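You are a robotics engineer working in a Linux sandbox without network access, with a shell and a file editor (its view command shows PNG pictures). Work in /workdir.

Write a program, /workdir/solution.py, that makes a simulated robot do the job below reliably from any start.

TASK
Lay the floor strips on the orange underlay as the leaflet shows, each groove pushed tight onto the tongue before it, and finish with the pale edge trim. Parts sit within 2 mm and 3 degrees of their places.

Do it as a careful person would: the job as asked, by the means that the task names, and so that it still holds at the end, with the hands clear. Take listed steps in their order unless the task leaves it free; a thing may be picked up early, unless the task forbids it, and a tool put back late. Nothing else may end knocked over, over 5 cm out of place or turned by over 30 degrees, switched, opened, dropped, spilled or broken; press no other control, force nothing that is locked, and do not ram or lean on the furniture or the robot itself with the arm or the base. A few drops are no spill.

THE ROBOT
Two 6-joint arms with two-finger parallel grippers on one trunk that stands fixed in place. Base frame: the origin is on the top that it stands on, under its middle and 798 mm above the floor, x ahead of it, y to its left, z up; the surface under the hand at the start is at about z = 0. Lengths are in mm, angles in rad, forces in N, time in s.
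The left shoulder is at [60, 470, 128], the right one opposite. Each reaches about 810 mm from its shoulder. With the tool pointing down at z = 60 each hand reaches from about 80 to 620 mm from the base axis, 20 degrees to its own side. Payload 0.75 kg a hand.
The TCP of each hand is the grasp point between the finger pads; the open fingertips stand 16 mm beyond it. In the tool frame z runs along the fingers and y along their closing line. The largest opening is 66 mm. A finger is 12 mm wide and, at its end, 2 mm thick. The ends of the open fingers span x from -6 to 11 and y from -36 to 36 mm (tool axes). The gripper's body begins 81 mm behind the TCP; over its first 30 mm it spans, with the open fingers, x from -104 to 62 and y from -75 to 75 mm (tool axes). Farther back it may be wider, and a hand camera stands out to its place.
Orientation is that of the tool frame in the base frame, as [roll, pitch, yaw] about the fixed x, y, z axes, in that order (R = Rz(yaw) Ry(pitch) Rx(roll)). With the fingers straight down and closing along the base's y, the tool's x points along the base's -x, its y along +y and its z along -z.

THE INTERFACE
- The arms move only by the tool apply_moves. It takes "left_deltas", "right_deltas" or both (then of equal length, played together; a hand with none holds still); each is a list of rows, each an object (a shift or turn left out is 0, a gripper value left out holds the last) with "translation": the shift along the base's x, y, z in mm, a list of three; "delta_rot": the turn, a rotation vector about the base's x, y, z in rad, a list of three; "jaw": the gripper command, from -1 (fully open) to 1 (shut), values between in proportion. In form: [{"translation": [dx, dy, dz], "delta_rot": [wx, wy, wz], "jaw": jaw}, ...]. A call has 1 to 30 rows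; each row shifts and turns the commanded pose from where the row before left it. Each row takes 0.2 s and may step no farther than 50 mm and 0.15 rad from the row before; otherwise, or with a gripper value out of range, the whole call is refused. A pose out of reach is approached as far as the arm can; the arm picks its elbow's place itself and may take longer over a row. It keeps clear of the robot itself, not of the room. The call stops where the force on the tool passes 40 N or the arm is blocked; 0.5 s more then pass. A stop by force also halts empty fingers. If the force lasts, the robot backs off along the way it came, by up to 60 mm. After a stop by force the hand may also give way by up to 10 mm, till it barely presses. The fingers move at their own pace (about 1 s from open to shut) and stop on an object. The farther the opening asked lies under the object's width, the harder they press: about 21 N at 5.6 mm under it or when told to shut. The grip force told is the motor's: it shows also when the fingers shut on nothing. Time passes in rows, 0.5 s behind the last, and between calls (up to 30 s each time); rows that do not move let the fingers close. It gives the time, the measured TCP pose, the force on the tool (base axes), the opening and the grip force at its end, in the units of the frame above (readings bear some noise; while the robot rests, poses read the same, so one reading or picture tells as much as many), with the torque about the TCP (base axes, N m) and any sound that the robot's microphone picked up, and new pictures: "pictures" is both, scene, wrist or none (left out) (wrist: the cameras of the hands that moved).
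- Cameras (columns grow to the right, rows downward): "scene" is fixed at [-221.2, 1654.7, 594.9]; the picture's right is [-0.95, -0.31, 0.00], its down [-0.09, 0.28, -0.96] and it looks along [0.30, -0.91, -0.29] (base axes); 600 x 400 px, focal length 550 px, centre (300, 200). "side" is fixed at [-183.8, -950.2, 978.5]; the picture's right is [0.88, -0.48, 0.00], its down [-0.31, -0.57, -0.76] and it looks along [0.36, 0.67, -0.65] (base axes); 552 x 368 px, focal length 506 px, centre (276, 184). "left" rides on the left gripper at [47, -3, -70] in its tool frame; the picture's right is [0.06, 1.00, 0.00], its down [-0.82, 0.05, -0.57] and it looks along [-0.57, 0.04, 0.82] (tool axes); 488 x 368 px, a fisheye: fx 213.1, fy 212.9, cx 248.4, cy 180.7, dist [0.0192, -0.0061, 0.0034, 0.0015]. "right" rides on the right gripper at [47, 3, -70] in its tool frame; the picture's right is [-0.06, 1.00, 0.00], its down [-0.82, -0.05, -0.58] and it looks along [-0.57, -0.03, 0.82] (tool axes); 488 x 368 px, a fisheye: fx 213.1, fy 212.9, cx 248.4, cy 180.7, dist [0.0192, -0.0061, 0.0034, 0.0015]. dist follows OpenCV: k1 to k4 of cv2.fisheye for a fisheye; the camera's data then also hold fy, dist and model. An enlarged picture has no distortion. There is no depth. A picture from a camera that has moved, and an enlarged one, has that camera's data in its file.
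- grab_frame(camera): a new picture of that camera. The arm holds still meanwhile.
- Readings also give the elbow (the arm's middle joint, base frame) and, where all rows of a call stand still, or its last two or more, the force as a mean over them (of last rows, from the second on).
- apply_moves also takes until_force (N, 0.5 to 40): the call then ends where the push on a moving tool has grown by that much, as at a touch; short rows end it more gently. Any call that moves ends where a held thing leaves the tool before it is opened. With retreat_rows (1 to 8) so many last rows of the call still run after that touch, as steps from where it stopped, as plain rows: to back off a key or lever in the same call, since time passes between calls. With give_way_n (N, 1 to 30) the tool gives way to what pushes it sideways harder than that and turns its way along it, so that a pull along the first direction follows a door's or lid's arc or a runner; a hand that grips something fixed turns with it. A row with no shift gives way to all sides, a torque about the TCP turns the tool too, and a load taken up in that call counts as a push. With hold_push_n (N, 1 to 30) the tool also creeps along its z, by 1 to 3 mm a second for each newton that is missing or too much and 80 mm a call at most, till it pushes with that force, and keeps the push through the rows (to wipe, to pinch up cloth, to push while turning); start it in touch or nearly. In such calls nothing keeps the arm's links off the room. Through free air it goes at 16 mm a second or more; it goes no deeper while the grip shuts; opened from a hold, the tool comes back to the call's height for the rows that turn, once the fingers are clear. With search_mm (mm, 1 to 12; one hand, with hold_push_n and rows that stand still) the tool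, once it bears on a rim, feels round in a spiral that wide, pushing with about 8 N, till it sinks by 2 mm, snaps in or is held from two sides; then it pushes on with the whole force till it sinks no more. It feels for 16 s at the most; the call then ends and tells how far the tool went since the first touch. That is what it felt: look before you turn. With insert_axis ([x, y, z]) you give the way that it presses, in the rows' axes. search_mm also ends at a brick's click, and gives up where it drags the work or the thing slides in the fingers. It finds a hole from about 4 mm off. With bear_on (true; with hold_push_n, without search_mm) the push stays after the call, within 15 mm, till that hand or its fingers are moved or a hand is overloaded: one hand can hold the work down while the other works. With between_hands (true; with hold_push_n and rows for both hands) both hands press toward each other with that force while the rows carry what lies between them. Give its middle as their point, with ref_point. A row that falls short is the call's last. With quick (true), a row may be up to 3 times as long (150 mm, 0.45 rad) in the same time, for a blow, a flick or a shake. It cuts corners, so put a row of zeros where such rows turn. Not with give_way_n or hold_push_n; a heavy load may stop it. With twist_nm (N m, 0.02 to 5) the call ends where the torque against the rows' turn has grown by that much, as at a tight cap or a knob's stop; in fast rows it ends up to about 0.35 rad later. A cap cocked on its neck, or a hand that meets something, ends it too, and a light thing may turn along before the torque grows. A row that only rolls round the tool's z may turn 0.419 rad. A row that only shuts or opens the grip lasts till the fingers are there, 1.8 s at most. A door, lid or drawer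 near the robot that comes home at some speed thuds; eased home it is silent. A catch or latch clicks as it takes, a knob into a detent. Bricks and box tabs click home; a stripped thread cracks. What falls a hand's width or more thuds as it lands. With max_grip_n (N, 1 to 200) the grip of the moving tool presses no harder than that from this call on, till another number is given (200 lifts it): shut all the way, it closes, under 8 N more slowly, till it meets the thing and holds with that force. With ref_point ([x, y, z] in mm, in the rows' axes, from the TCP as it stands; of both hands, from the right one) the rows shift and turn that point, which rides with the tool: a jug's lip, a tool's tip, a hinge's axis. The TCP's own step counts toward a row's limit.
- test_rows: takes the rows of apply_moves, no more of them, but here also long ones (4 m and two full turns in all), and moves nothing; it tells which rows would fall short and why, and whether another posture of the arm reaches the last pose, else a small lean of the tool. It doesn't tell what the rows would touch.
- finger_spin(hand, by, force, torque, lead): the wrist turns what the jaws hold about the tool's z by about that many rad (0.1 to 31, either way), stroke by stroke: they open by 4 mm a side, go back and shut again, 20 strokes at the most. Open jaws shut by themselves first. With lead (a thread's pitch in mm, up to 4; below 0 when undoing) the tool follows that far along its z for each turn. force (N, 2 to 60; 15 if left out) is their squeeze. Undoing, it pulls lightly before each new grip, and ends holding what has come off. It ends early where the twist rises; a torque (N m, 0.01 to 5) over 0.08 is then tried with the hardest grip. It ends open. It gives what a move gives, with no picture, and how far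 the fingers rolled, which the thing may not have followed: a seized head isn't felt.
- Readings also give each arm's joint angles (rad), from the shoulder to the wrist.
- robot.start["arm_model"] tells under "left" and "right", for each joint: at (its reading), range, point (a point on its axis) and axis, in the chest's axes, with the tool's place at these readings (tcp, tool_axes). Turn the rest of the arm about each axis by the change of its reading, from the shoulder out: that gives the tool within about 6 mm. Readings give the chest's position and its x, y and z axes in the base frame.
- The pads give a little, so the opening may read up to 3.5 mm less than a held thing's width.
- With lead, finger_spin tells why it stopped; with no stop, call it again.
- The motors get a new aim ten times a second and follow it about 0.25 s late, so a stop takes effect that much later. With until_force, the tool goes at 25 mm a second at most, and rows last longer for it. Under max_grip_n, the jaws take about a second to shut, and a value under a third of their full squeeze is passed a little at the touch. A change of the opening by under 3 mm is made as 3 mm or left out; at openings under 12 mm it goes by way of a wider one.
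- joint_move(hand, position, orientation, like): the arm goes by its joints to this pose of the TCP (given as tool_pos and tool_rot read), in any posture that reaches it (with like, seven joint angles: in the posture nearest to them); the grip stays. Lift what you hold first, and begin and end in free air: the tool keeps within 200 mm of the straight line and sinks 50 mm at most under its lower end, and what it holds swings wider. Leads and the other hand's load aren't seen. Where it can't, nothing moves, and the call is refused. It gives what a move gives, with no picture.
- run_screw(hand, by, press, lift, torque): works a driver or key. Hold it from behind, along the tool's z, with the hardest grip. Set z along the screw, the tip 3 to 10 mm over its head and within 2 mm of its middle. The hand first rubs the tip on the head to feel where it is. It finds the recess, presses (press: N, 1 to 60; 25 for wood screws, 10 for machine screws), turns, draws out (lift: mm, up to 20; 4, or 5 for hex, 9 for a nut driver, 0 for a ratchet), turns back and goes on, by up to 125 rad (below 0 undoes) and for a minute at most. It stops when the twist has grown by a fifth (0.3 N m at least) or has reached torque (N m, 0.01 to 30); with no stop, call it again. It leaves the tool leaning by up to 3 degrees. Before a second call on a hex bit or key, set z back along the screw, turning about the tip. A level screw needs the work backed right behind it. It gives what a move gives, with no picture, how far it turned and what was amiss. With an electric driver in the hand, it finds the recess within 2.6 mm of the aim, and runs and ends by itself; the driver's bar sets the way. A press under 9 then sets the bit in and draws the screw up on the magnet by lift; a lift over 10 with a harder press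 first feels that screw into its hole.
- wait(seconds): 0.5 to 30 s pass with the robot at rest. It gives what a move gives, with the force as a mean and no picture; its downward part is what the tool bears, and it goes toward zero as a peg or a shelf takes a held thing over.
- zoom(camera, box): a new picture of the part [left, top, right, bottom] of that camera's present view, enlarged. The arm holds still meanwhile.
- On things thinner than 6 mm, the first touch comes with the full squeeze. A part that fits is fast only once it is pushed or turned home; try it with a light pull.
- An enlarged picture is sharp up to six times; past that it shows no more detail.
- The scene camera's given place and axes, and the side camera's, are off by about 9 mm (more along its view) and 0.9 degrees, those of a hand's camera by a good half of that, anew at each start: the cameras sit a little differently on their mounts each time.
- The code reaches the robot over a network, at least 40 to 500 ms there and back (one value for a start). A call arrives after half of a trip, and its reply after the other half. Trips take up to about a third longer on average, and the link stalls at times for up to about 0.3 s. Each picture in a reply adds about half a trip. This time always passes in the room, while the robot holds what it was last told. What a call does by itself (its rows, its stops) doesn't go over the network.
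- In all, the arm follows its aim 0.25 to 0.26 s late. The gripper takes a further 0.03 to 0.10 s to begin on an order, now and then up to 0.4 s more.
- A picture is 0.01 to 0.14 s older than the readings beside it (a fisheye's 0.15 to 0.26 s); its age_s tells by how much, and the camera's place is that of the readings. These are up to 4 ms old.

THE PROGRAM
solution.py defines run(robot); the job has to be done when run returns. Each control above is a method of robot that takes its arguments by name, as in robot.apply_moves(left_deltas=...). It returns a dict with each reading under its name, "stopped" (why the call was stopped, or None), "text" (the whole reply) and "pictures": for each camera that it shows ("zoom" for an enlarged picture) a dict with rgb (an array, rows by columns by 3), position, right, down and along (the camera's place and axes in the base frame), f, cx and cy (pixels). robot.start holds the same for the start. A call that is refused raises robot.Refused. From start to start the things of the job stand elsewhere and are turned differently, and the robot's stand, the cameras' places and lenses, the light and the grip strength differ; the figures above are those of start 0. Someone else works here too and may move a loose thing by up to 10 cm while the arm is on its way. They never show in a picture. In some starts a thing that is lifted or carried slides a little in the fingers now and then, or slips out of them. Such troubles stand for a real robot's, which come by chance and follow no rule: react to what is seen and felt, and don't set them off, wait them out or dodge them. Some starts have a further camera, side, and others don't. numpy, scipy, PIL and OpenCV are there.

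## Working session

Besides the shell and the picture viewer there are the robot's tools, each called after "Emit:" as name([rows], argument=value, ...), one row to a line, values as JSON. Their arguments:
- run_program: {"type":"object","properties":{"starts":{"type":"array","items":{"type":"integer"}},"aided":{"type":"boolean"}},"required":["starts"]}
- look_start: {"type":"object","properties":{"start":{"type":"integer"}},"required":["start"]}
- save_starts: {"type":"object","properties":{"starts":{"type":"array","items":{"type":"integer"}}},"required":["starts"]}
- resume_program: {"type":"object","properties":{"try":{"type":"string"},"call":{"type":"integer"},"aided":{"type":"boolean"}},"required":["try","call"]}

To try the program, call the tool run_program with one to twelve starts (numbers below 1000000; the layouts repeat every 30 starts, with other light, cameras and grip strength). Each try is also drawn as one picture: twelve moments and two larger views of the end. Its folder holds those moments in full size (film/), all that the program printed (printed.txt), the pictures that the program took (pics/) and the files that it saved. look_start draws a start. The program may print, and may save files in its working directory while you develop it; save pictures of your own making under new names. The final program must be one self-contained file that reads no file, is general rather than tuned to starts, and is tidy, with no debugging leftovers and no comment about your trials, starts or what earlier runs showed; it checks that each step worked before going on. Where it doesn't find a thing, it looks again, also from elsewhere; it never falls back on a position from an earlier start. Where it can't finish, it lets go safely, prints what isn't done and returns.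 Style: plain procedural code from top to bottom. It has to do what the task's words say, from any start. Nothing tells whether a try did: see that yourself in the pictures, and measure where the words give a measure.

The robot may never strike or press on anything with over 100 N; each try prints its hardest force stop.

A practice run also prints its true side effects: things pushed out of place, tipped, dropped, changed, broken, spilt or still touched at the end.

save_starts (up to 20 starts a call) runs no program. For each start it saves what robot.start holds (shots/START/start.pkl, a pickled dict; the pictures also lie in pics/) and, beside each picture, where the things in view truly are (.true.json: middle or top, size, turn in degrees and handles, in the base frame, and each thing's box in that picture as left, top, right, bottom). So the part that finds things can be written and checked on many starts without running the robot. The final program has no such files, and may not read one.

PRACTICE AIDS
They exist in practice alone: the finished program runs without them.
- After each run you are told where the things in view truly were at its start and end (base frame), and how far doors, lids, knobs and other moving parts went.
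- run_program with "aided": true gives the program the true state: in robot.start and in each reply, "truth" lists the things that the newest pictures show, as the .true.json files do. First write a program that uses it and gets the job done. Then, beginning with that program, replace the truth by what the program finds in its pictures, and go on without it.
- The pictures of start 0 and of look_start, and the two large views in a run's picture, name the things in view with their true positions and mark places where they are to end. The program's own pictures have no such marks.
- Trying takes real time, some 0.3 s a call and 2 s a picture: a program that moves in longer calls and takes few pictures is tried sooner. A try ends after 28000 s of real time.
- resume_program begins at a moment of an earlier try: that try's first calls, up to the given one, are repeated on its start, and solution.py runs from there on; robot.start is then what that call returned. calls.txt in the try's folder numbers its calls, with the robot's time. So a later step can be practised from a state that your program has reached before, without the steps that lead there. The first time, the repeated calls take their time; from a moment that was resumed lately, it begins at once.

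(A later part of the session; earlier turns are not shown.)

```bash
cd /workdir && ls -R runs/004_start0; cat runs/004_start0/printed.txt | head -60 | cut -c1-300; cat runs/004_start0/calls.txt
```

```text
runs/004_start0:
calls.txt
film
film.png
pics
printed.txt
solution.py

runs/004_start0/film:
00_0s.png
01_0s.png
02_0s.png
03_5s.png
04_5s.png
05_5s.png
06_5s.png
07_5s.png
08_5s.png
09_6s.png
10_6s.png
11_6s.png

runs/004_start0/pics:
000_left.json
000_left.png
000_right.json
000_right.png
000_scene.json
000_scene.png
000_side.json
000_side.png
001_zoom.json
001_zoom.png
002_zoom.json
002_zoom.png
003_zoom.json
003_zoom.png
004_zoom.json
004_zoom.png
005_zoom.json
005_zoom.png
006_right.json
006_right.png
007_zoom.json
007_zoom.png
008_zoom.json
008_zoom.png
010_zoom.json
010_zoom.png
011_zoom.json
011_zoom.png
012_zoom.json
012_zoom.png
2.23 times; it has an f, cx and cy of its own
1.46 times; it has an f, cx and cy of its own
0.98 times; it has an f, cx and cy of its own
0.93 times; it has an f, cx and cy of its own
1.11 times; it has an f, cx and cy of its own
t: 4.4
left_tool_pos: [318.0, 156.0, 230.5]
left_tool_rot: [3.133, -0.009, 3.14]
left_wrist_force: [0.2, 1.2, -1.3]
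left_wrist_torque: [-0.08, -0.07, 0.0]
left_opening: 66.0
left_finger_force: 0.0
left_joint angles: [0.881, 0.169, 0.0, 1.344, 0.002, 1.641, 0.88]
left_elbow: [129.8, 386.0, 414.0]
right_tool_pos: [420.5, -15.2, 289.3]
right_tool_rot: [-3.121, 0.783, -3.119]
right_wrist_force: [-4.1, -9.0, -3.3]
right_wrist_torque: [-0.05, 0.14, -0.02]
right_opening: 66.0
right_finger_force: 0.1
right_joint angles: [1.122, 0.604, 0.0, 0.663, -0.695, 1.496, 1.023]
right_elbow: [155.0, -271.9, 341.2]
right joints allow a turn about the tool's z of: [1.92, -4.014]
chest position: [-0.0, -0.1, 128.1]
chest axes: [[1.0, 0.0, 0.0], [0.0, 1.0, 0.0], [0.0, 0.0, 1.0]]
1.60 times; it has an f, cx and cy of its own
3.83 times; it has an f, cx and cy of its own
3.81 times; it has an f, cx and cy of its own
3.91 times; it has an f, cx and cy of its own
3.88 times; it has an f, cx and cy of its own
{'stopped': None, 'text': '3.88 times; it has an f, cx and cy of its own', '3.88 times; it has an f, cx and cy of its own': '', 'truth': [{'name': 'sample bay', 'centre': [318.0, 24.0, 36.0], 'size': [312.0, 265.0, 53.0], 'yaw': -82.0, 'tilt': 0, 'foot_top_z': [9.0, 62.0]}, {'name': 'long floor stri
1 0.2 s zoom
2 0.5 s zoom
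3 0.9 s zoom
4 1.2 s zoom
5 1.6 s zoom
6 4.4 s apply_moves
7 4.7 s zoom
8 5.1 s zoom
9 5.5 s zoom
10 5.8 s zoom
11 6.2 s zoom
```

View /workdir/runs/004_start0/film.png

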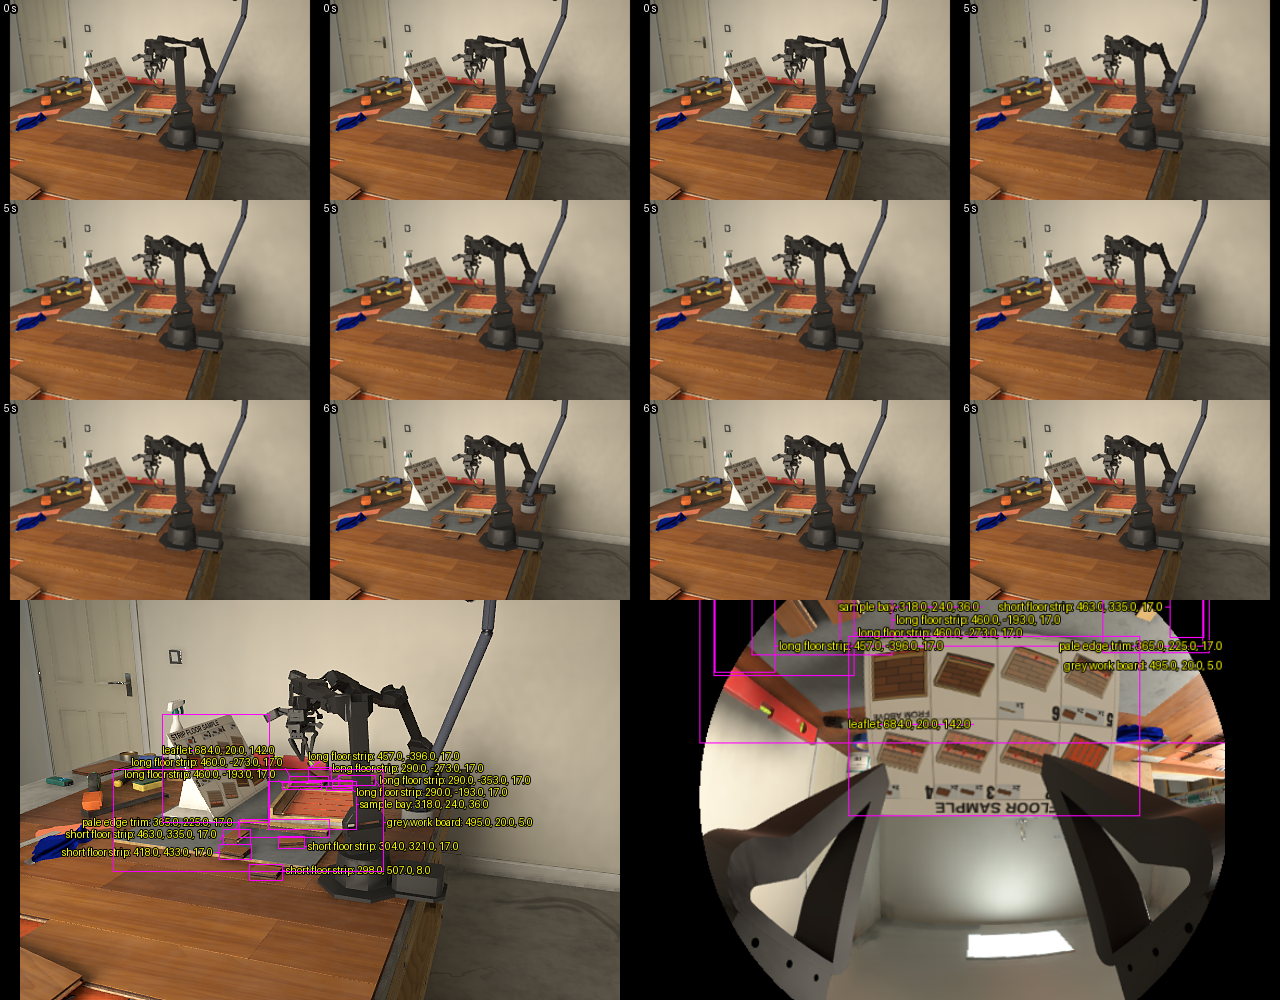

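```bash
cd /workdir && python3 -c "
from PIL import Image
ims=[Image.open(f'runs/004_start0/pics/{n}_zoom.png') for n in ['001','002','004','005','007','008']]
print([i.size for i in ims])
W=Image.new('RGB',(1500,1000))
for k,i in enumerate(ims):
    if k>0: i=i.rotate(180)
    W.paste(i,((k%3)*500,(k//3)*500))
W.save('v1.png')
"
```

```text
[(552, 368), (488, 488), (488, 488), (488, 488), (488, 488), (488, 488)]
```

View /workdir/v1.png

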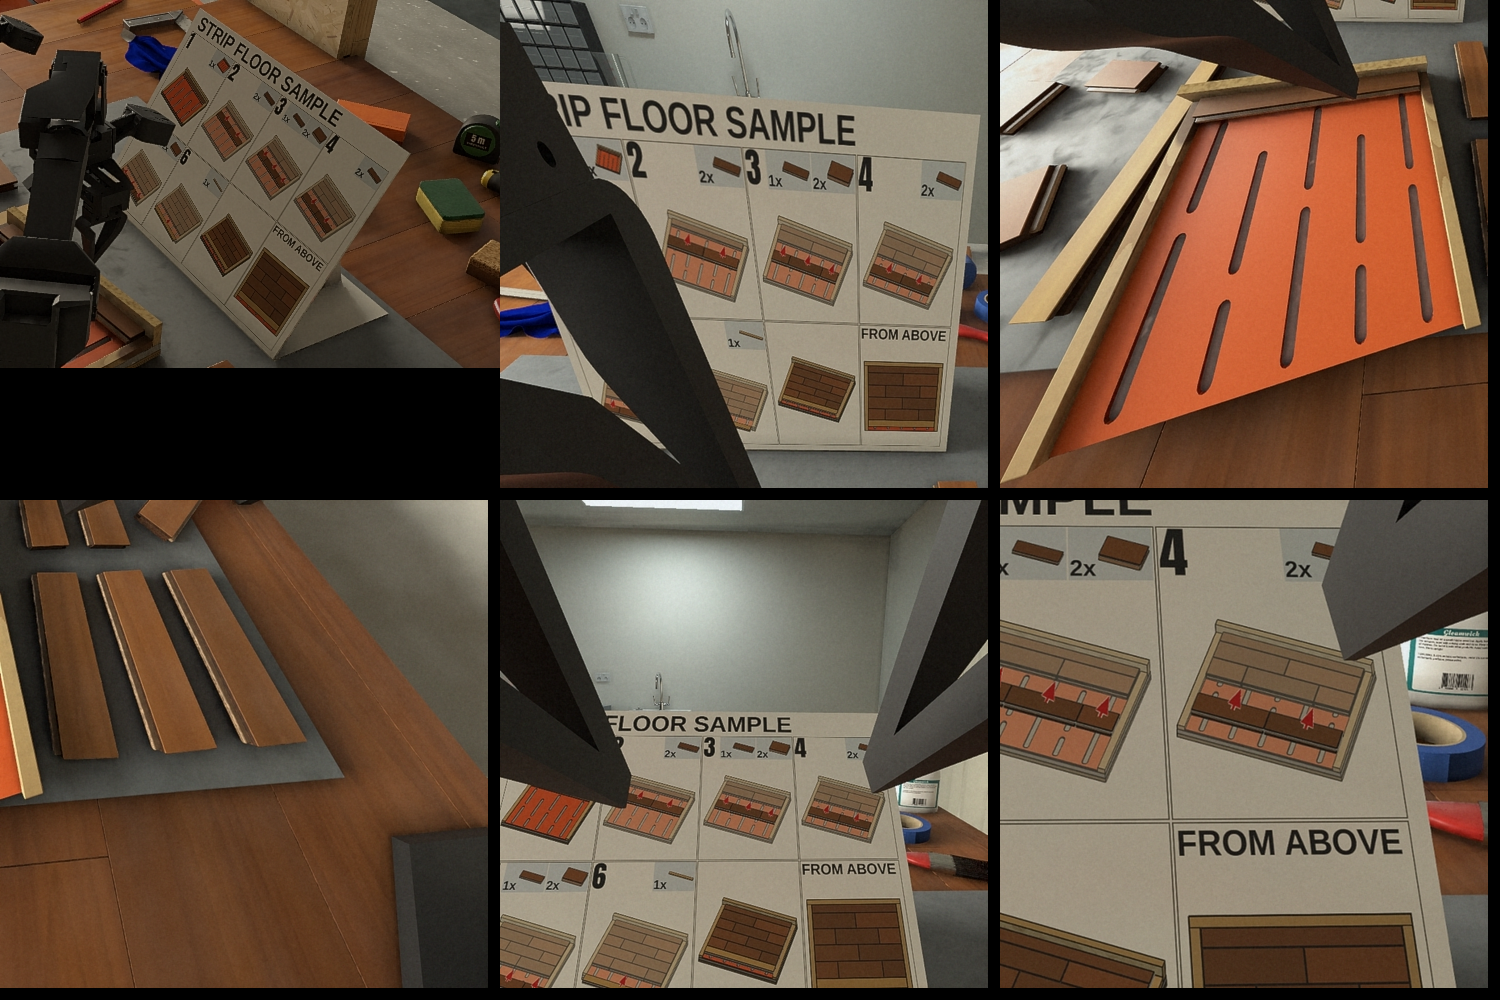

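```bash
mkdir -p /workdir/dev && cd /workdir && cat > dev/lib0.py <<'EOF'
import numpy as np, cv2, pickle, json
from scipy.spatial.transform import Rotation as Rot

DOWN = np.array([[-1., 0, 0], [0, 1, 0], [0, 0, -1]])
def Rz(a): return Rot.from_euler('z', a).as_matrix()
def Ry(a): return Rot.from_euler('y', a).as_matrix()
def Rx(a): return Rot.from_euler('x', a).as_matrix()
S = {}
def init(robot):
    S['robot'] = robot; S['last'] = robot.start; S['cmd'] = {}
    for h in ('left', 'right'):
        S['cmd'][h] = list(pose(h))
    S['cam'] = {c: p for c, p in robot.start['pictures'].items()}
def pose(h, r=None):
    r = r or S['last']
    return np.array(r[h + '_tool_pos'], float), Rot.from_euler('xyz', r[h + '_tool_rot']).as_matrix()
def move(h, p=None, R=None, jaw=None, step=30, rstep=0.12, extra=0, **kw):
    p0, R0 = S['cmd'][h]
    p = p0 if p is None else np.array(p, float); R = R0 if R is None else R
    w = Rot.from_matrix(R @ R0.T).as_rotvec(); d = p - p0
    n = int(max(1, np.ceil(np.linalg.norm(d) / step), np.ceil(np.linalg.norm(w) / rstep)))
    rows = [{'translation': (d / n).tolist(), 'delta_rot': (w / n).tolist()} for _ in range(n)]
    rows += [{} for _ in range(extra)]
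    if jaw is not None: rows[0]['jaw'] = jaw
    while rows:
        r = S['robot'].apply_moves(**{h + '_deltas': rows[:30]}, **kw); rows = rows[30:]
        S['last'] = r
        if r['stopped']: print('STOP', r['stopped']); break
    S['cmd'][h] = [p, R]
    return r
def project(pic, P):
    P = np.atleast_2d(np.array(P, float)) - pic['position']
    x, y, z = P @ pic['right'], P @ pic['down'], P @ pic['along']
    if pic.get('model') == 'fisheye':
        r = np.hypot(x, y); th = np.arctan2(r, z); k = pic['dist']
        td = th * (1 + k[0] * th**2 + k[1] * th**4 + k[2] * th**6 + k[3] * th**8)
        s = td / np.maximum(r, 1e-9)
        return np.c_[pic['cx'] + pic['f'] * x * s, pic['cy'] + pic['fy'] * y * s]
    return np.c_[pic['cx'] + pic['f'] * x / z, pic['cy'] + pic['f'] * y / z]
def frame(cam):
    r = S['robot'].grab_frame(camera=cam); S['cam'][cam] = r['pictures'][cam]; S['truth'] = r.get('truth')
    return S['cam'][cam]
def zoom_at(cam, P, half):
    u, v = project(S['cam'][cam], P)[0]
    H, W = S['cam'][cam]['rgb'].shape[:2]
    box = [max(0, u - half), max(0, v - half), min(W, u + half), min(H, v + half)]
    r = S['robot'].zoom(camera=cam, box=[int(round(b)) for b in box])
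    return r['pictures']['zoom']
def aim_cam(h, campos, target, yaw=0.0):
    """tool pose that puts the hand camera at campos with its axis turned toward target (pitch only)"""
    d = np.array(target, float) - campos
    yaw = np.arctan2(d[1], d[0]) if np.hypot(d[0], d[1]) > 1 else yaw
    ang = np.arctan2(np.hypot(d[0], d[1]), -d[2])
    R = Rz(yaw) @ Ry(-(ang - 0.607)) @ DOWN
    return np.array(campos) - R @ np.array([47, -3 if h == 'left' else 3, -70]), R
EOF
cat > dev/e1.py <<'EOF'
def run(robot):
    init(robot)
    move('left', [300, 300, 230])
    R = Ry(-0.55) @ DOWN
    r = move('right', [440, 20, 330], R); print(r['text'])
    frame('right')
    # leaflet panels
    for y in (177, 72, -32, -137):
        for (x, z) in ((700, 185), (630, 70)):
            zoom_at('right', [x, y, z], 42)
    # strips on the right side, from the end
    r = move('right', [200, -233, 90], DOWN); print(r['text'])
    frame('right')
    zoom_at('right', [220, -193, 17], 45)
    zoom_at('right', [220, -273, 17], 45)
    r = move('right', [150, -193, 50], Ry(-0.5) @ DOWN); print(r['text'])
    frame('right')
    zoom_at('right', [220, -193, 17], 45)
    move('right', [250, -193, 200], DOWN)
    r = move('right', [380, 30, 120], DOWN); print(r['text'])
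    frame('right')
    zoom_at('right', [420, 150, 25], 45)
    zoom_at('right', [440, -80, 25], 45)
    zoom_at('right', [420, 30, 25], 45)
    move('right', [300, -150, 230], DOWN)
    r = move('left', [170, 225, 50], Ry(-0.5) @ DOWN); print(r['text'])
    frame('left')
    zoom_at('left', [225, 225, 17], 45)
    zoom_at('left', [304, 321, 17], 45)
    zoom_at('left', [220, 150, 17], 45)
EOF
cat dev/lib0.py dev/e1.py > solution.py
cat > dev/sheet.py <<'EOF'
import sys,glob
from PIL import Image, ImageDraw
def sheet(files,out,cols=3,rot=True,size=None):
    ims=[Image.open(f).convert('RGB') for f in files]
    if size: ims=[i.resize((size,int(size*i.size[1]/i.size[0])),Image.LANCZOS) for i in ims]
    w=max(i.size[0] for i in ims);h=max(i.size[1] for i in ims)
    W=Image.new('RGB',(w*min(cols,len(ims)),h*((len(ims)+cols-1)//cols)))
    for k,(i,f) in enumerate(zip(ims,files)):
        if rot: i=i.rotate(180)
        ImageDraw.Draw(i).text((3,3),f.split('/')[-1],fill=(255,255,0))
        W.paste(i,((k%cols)*w,(k//cols)*h))
    W.save(out)
if __name__=='__main__':
    a=sys.argv[1:]
    out=a[0];cols=int(a[1]);rot=a[2]=='r'
    size=None
    fs=a[3:]
    if fs[0].isdigit(): size=int(fs[0]); fs=fs[1:]
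    sheet(fs,out,cols,rot,size)
EOF
```

```text
(no output)
```

Emit:
run_program(starts=[0], aided=true)

```text
start 0: the program ran to its end; ended at 26 s after 30 calls; force stops 1, the hardest at 47 N; side effects: none; picture: runs/005_start0/film.png
truly, at the start (base frame, mm): sample bay middle [318.0, 24.0, 36.0], turned -82.0 degrees; long floor strip middle [290.0, -193.0, 17.0], turned -92.0 degrees; long floor strip middle [290.0, -273.0, 17.0], turned -89.0 degrees; short floor strip middle [298.0, 507.0, 8.0], turned 92.0 degrees; long floor strip middle [290.0, -353.0, 17.0], turned -89.0 degrees; short floor strip middle [304.0, 321.0, 17.0], turned 117.0 degrees; long floor strip middle [460.0, -193.0, 17.0], turned -89.0 degrees; long floor strip middle [460.0, -273.0, 17.0], turned -92.0 degrees; short floor strip middle [463.0, 335.0, 17.0], turned -3.0 degrees; long floor strip middle [457.0, -396.0, 17.0], turned 38.0 degrees; short floor strip middle [418.0, 433.0, 17.0], turned 87.0 degrees; pale edge trim middle [365.0, 225.0, 17.0], turned -90.0 degrees; grey work board middle [495.0, 20.0, 5.0], turned -90.0 degrees; leaflet middle [684.0, 20.0, 142.0], turned -90.0 degrees
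truly, at the end (base frame, mm): sample bay middle [318.0, 24.0, 36.0], turned -82.0 degrees; long floor strip middle [290.0, -193.0, 17.0], turned -92.0 degrees; long floor strip middle [290.0, -273.0, 17.0], turned -89.0 degrees; short floor strip middle [298.0, 507.0, 8.0], turned 92.0 degrees; long floor strip middle [290.0, -353.0, 17.0], turned -89.0 degrees; short floor strip middle [304.0, 321.0, 17.0], turned 117.0 degrees; long floor strip middle [460.0, -193.0, 17.0], turned -89.0 degrees; long floor strip middle [460.0, -273.0, 17.0], turned -92.0 degrees; short floor strip middle [463.0, 335.0, 17.0], turned -3.0 degrees; long floor strip middle [457.0, -396.0, 17.0], turned 38.0 degrees; short floor strip middle [418.0, 433.0, 17.0], turned 87.0 degrees; pale edge trim middle [365.0, 225.0, 17.0], turned -90.0 degrees; grey work board middle [495.0, 20.0, 5.0], turned -90.0 degrees
.122, -0.059, 3.129]
right_wrist_force: [1.3, 1.0, 4.5]
right_wrist_torque: [0.09, 0.07, 0.05]
right_opening: 63.6
right_finger_force: 0.1
right_joint angles: [1.211, -0.237, 0.0, 2.613, 0.07, 0.806, 1.175]
right_elbow: [55.8, -482.0, 433.9]
right hand out of reach, approached as far as the arm can: row 4 (row 4: the arm would meet the robot's body; short by 10.0 mm and 0.07 rad)
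right joints allow a turn about the tool's z of: [1.745, -4.189]
chest position: [-0.0, -0.1, 128.1]
chest axes: [[1.0, 0.0, 0.0], [0.0, 1.0, -0.0001], [0.0, 0.0001, 1.0]]
stops so far: 1, the hardest at 47 N
stopped in row 5 (right hand): the force on the tool passed its limit at 47 N (the readings are from after the stop); the commanded pose is now the measured one
t: 18.7
left_tool_pos: [300.9, 299.8, 230.8]
left_tool_rot: [3.129, -0.019, 3.141]
left_wrist_force: [0.1, 0.3, 0.2]
left_wrist_torque: [-0.05, -0.03, 0.0]
left_opening: 66.0
left_finger_force: 0.1
left_joint angles: [0.614, -0.197, 0.0, 1.78, 0.002, 1.581, 0.614]
left_elbow: [60.1, 470.0, 434.0]
right_tool_pos: [347.1, -68.9, 83.8]
right_tool_rot: [-3.113, -0.565, 3.112]
right_wrist_force: [-6.7, -8.0, -1.0]
right_wrist_torque: [0.08, -0.11, -0.04]
right_opening: 59.6
right_finger_force: 0.0
right_joint angles: [0.798, 0.855, 0.0, 0.808, 0.405, 1.88, 0.862]
right_elbow: [245.0, -280.0, 279.9]
right joints allow a turn about the tool's z of: [2.094, -3.84]
chest position: [-0.0, -0.1, 128.1]
chest axes: [[1.0, 0.0, 0.0], [0.0, 1.0, 0.0], [0.0, 0.0, 1.0]]
stops so far: 1, the hardest at 47 N
t: 24.7
left_tool_pos: [195.2, 238.2, 89.0]
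left_tool_rot: [3.142, 0.405, -3.137]
left_wrist_force: [0.2, -0.3, 2.2]
left_wrist_torque: [0.16, 0.06, 0.08]
left_opening: 66.0
left_finger_force: 0.0
left_joint angles: [1.332, -0.243, 0.0, 2.379, -0.483, 0.965, 1.607]
left_elbow: [56.9, 483.8, 434.0]
left hand out of reach, approached as far as the arm can: row 7 (row 7: the arm would meet the robot's body; short by 13.0 mm and 0.035 rad)
right_tool_pos: [269.0, -243.3, 192.2]
right_tool_rot: [-3.107, -0.581, 3.107]
right_wrist_force: [2.7, 2.8, -0.4]
right_wrist_torque: [0.07, -0.06, -0.06]
right_opening: 59.6
right_finger_force: 0.0
right_joint angles: [0.625, 0.133, 0.0, 1.634, 0.328, 1.859, 0.663]
right_elbow: [140.1, -412.0, 417.9]
left joints allow a turn about the tool's z of: [4.538, -1.396]
chest position: [-0.0, -0.1, 128.1]
chest axes: [[1.0, 0.0, 0.0], [0.0, 1.0, 0.0], [0.0, 0.0, 1.0]]
stops so far: 1, the hardest at 47 N
```

```bash
cd /workdir && grep -v -E "joint|elbow|chest|torque|finger_force" runs/005_start0/printed.txt | cut -c1-250; ls runs/005_start0/pics/*.png; python3 dev/sheet.py v1.png 4 r $(ls runs/005_start0/pics/*zoom.png | head -8)
```

```text
t: 3.2
left_tool_pos: [301.8, 298.8, 231.1]
left_tool_rot: [3.129, -0.017, 3.142]
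left_wrist_force: [3.7, -3.8, 2.5]
left_opening: 66.0
right_tool_pos: [378.4, -51.6, 267.0]
right_tool_rot: [-3.133, 0.198, -3.135]
right_wrist_force: [-2.1, -3.6, -1.8]
right_opening: 66.0
right hand out of reach, approached as far as the arm can: row 3 (row 3: the arm is stretched; short by 10.0 mm and 0.035 rad)
t: 10.1
left_tool_pos: [301.1, 299.7, 230.8]
left_tool_rot: [3.129, -0.017, 3.142]
left_wrist_force: [2.5, -2.1, 1.4]
left_opening: 66.0
right_tool_pos: [137.6, -305.5, 33.6]
right_tool_rot: [-3.138, -0.342, -3.142]
right_wrist_force: [3.1, 3.4, -1.3]
right_opening: 66.0
STOP stopped in row 5 (right hand): the force on the tool passed its limit at 47 N (the readings are from after the stop); the commanded pose is now the measured one
t: 13.0
left_tool_pos: [301.0, 299.8, 230.8]
left_tool_rot: [3.129, -0.017, 3.142]
left_wrist_force: [0.5, -0.1, -0.7]
left_opening: 66.0
right_tool_pos: [116.6, -291.1, 18.0]
right_tool_rot: [-3.122, -0.059, 3.129]
right_wrist_force: [1.3, 1.0, 4.5]
right_opening: 63.6
right hand out of reach, approached as far as the arm can: row 4 (row 4: the arm would meet the robot's body; short by 10.0 mm and 0.07 rad)
stops so far: 1, the hardest at 47 N
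stopped in row 5 (right hand): the force on the tool passed its limit at 47 N (the readings are from after the stop); the commanded pose is now the measured one
t: 18.7
left_tool_pos: [300.9, 299.8, 230.8]
left_tool_rot: [3.129, -0.019, 3.141]
left_wrist_force: [0.1, 0.3, 0.2]
left_opening: 66.0
right_tool_pos: [347.1, -68.9, 83.8]
right_tool_rot: [-3.113, -0.565, 3.112]
right_wrist_force: [-6.7, -8.0, -1.0]
right_opening: 59.6
stops so far: 1, the hardest at 47 N
t: 24.7
left_tool_pos: [195.2, 238.2, 89.0]
left_tool_rot: [3.142, 0.405, -3.137]
left_wrist_force: [0.2, -0.3, 2.2]
left_opening: 66.0
left hand out of reach, approached as far as the arm can: row 7 (row 7: the arm would meet the robot's body; short by 13.0 mm and 0.035 rad)
right_tool_pos: [269.0, -243.3, 192.2]
right_tool_rot: [-3.107, -0.581, 3.107]
right_wrist_force: [2.7, 2.8, -0.4]
right_opening: 59.6
stops so far: 1, the hardest at 47 N
runs/005_start0/pics/000_left.png
runs/005_start0/pics/000_right.png
runs/005_start0/pics/000_scene.png
runs/005_start0/pics/000_side.png
runs/005_start0/pics/003_right.png
runs/005_start0/pics/004_zoom.png
runs/005_start0/pics/005_zoom.png
runs/005_start0/pics/006_zoom.png
runs/005_start0/pics/007_zoom.png
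runs/005_start0/pics/008_zoom.png
runs/005_start0/pics/010_zoom.png
runs/005_start0/pics/011_zoom.png
runs/005_start0/pics/012_zoom.png
runs/005_start0/pics/014_right.png
runs/005_start0/pics/016_zoom.png
runs/005_start0/pics/017_zoom.png
runs/005_start0/pics/019_right.png
runs/005_start0/pics/020_zoom.png
runs/005_start0/pics/024_right.png
runs/005_start0/pics/025_zoom.png
runs/005_start0/pics/026_zoom.png
runs/005_start0/pics/027_zoom.png
runs/005_start0/pics/031_left.png
runs/005_start0/pics/032_zoom.png
runs/005_start0/pics/033_zoom.png
runs/005_start0/pics/034_zoom.png
```

View /workdir/v1.png

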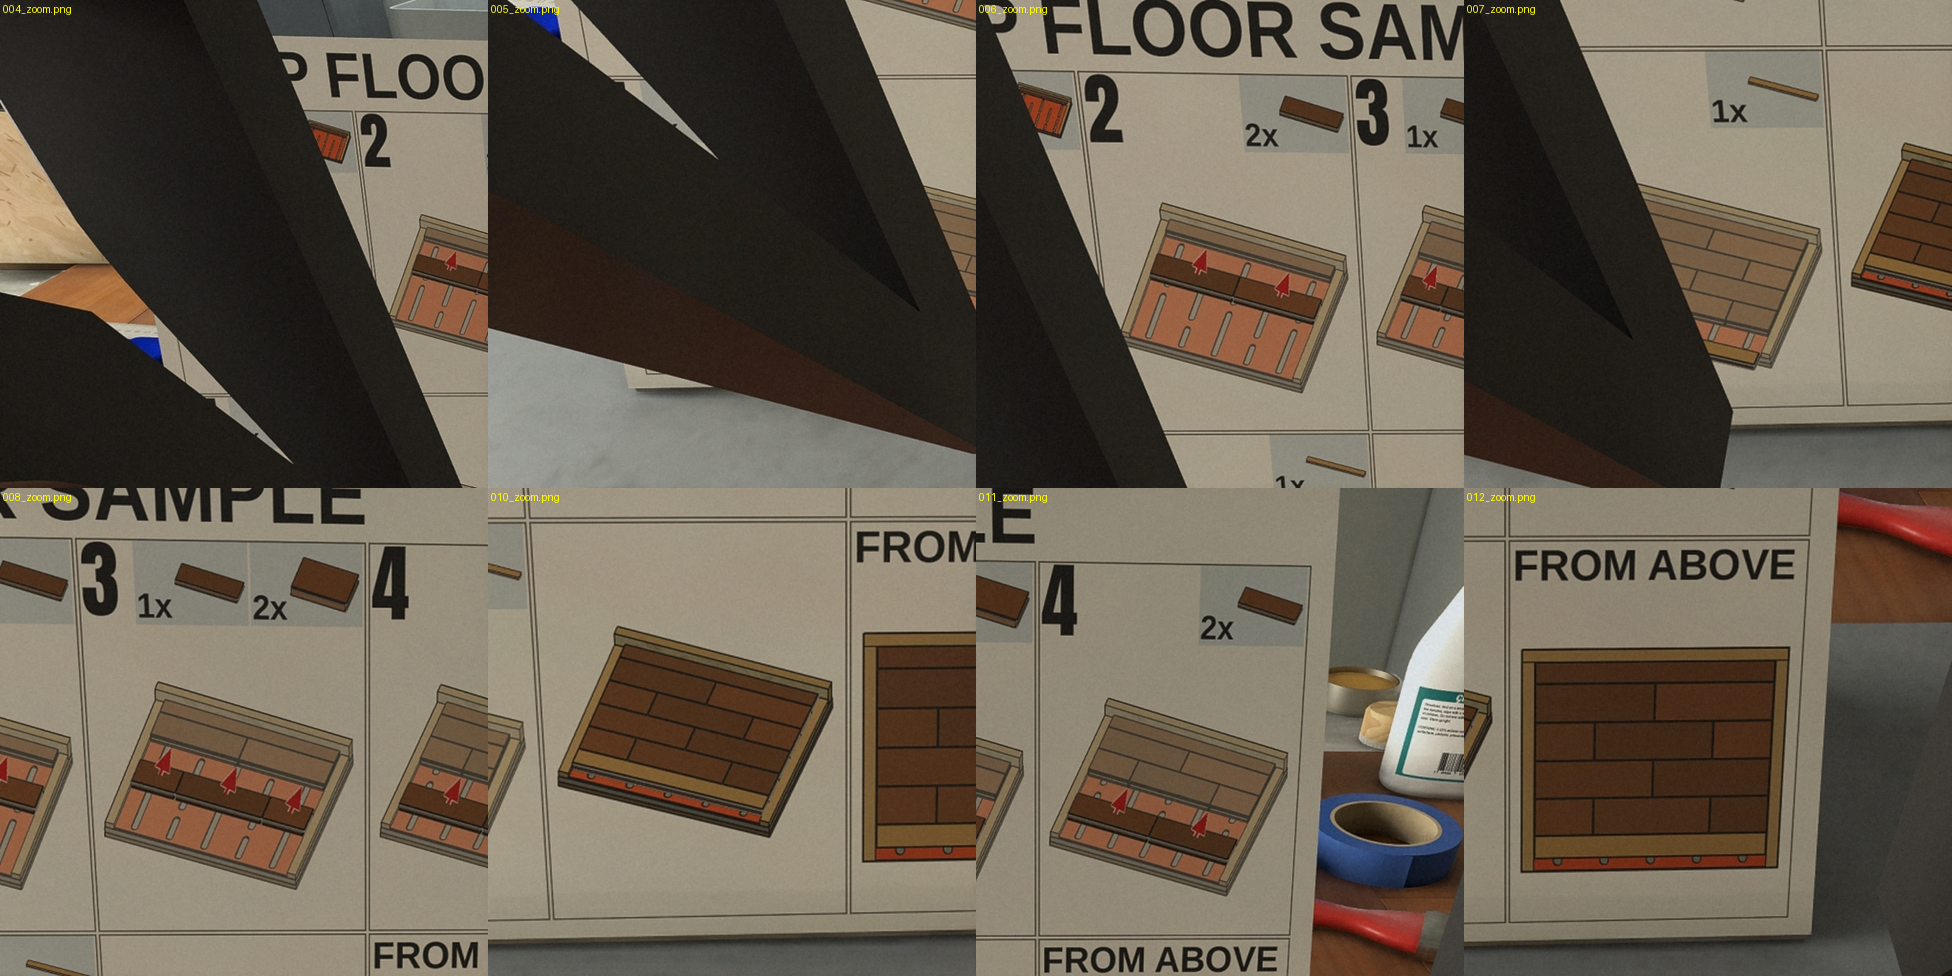

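```bash
cd /workdir && python3 dev/sheet.py v1.png 3 r $(ls runs/005_start0/pics/*zoom.png | tail -9)
```

```text
(no output)
```

View /workdir/v1.png

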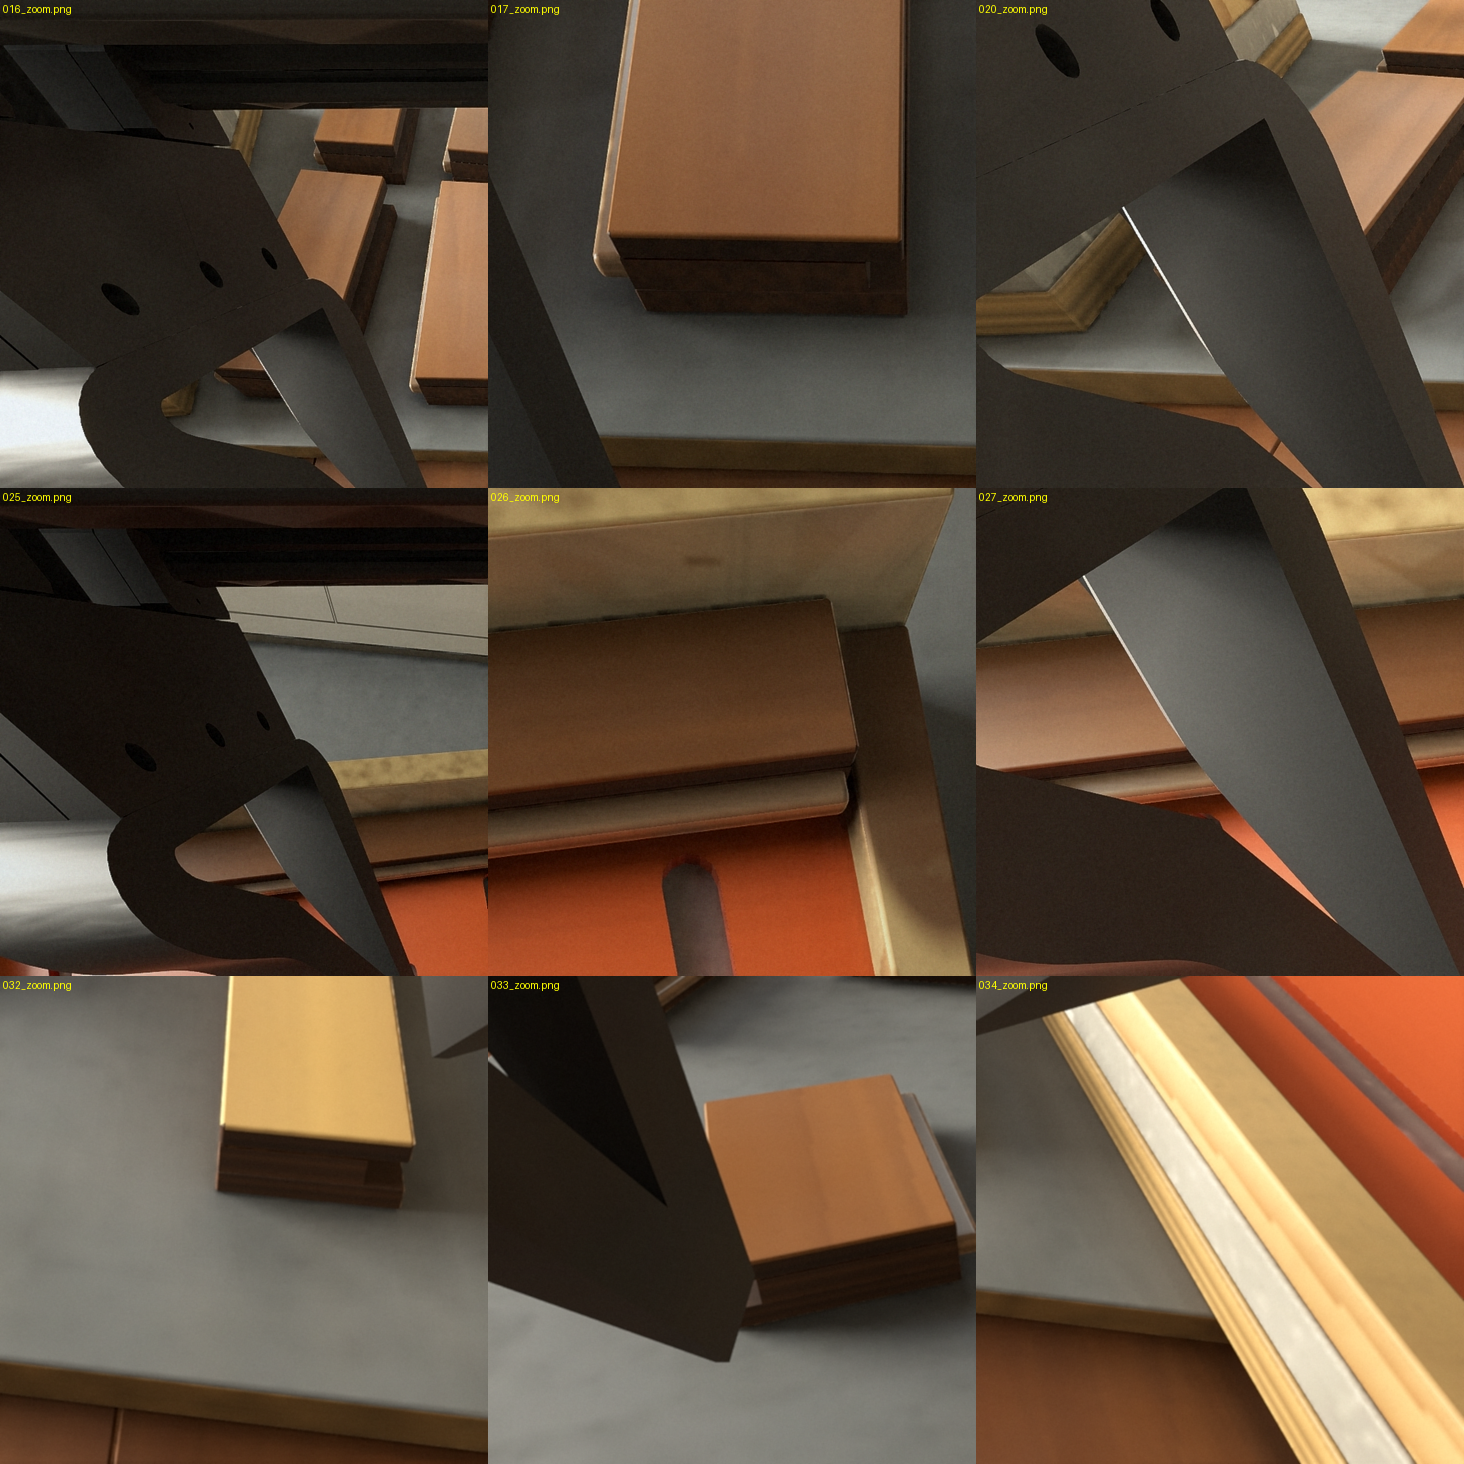

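```bash
cd /workdir && python3 dev/sheet.py v1.png 4 r $(for s in 1 2 3 4 5 6 7 8 9 10 11 15; do echo shots/$s/pics/000_right.png; done);  python3 dev/sheet.py v2.png 4 n 488 $(for s in 1 2 3 4 5 6 7 8 9 10 11 15; do echo shots/$s/pics/000_side.png; done)
```

```text
(no output)
```

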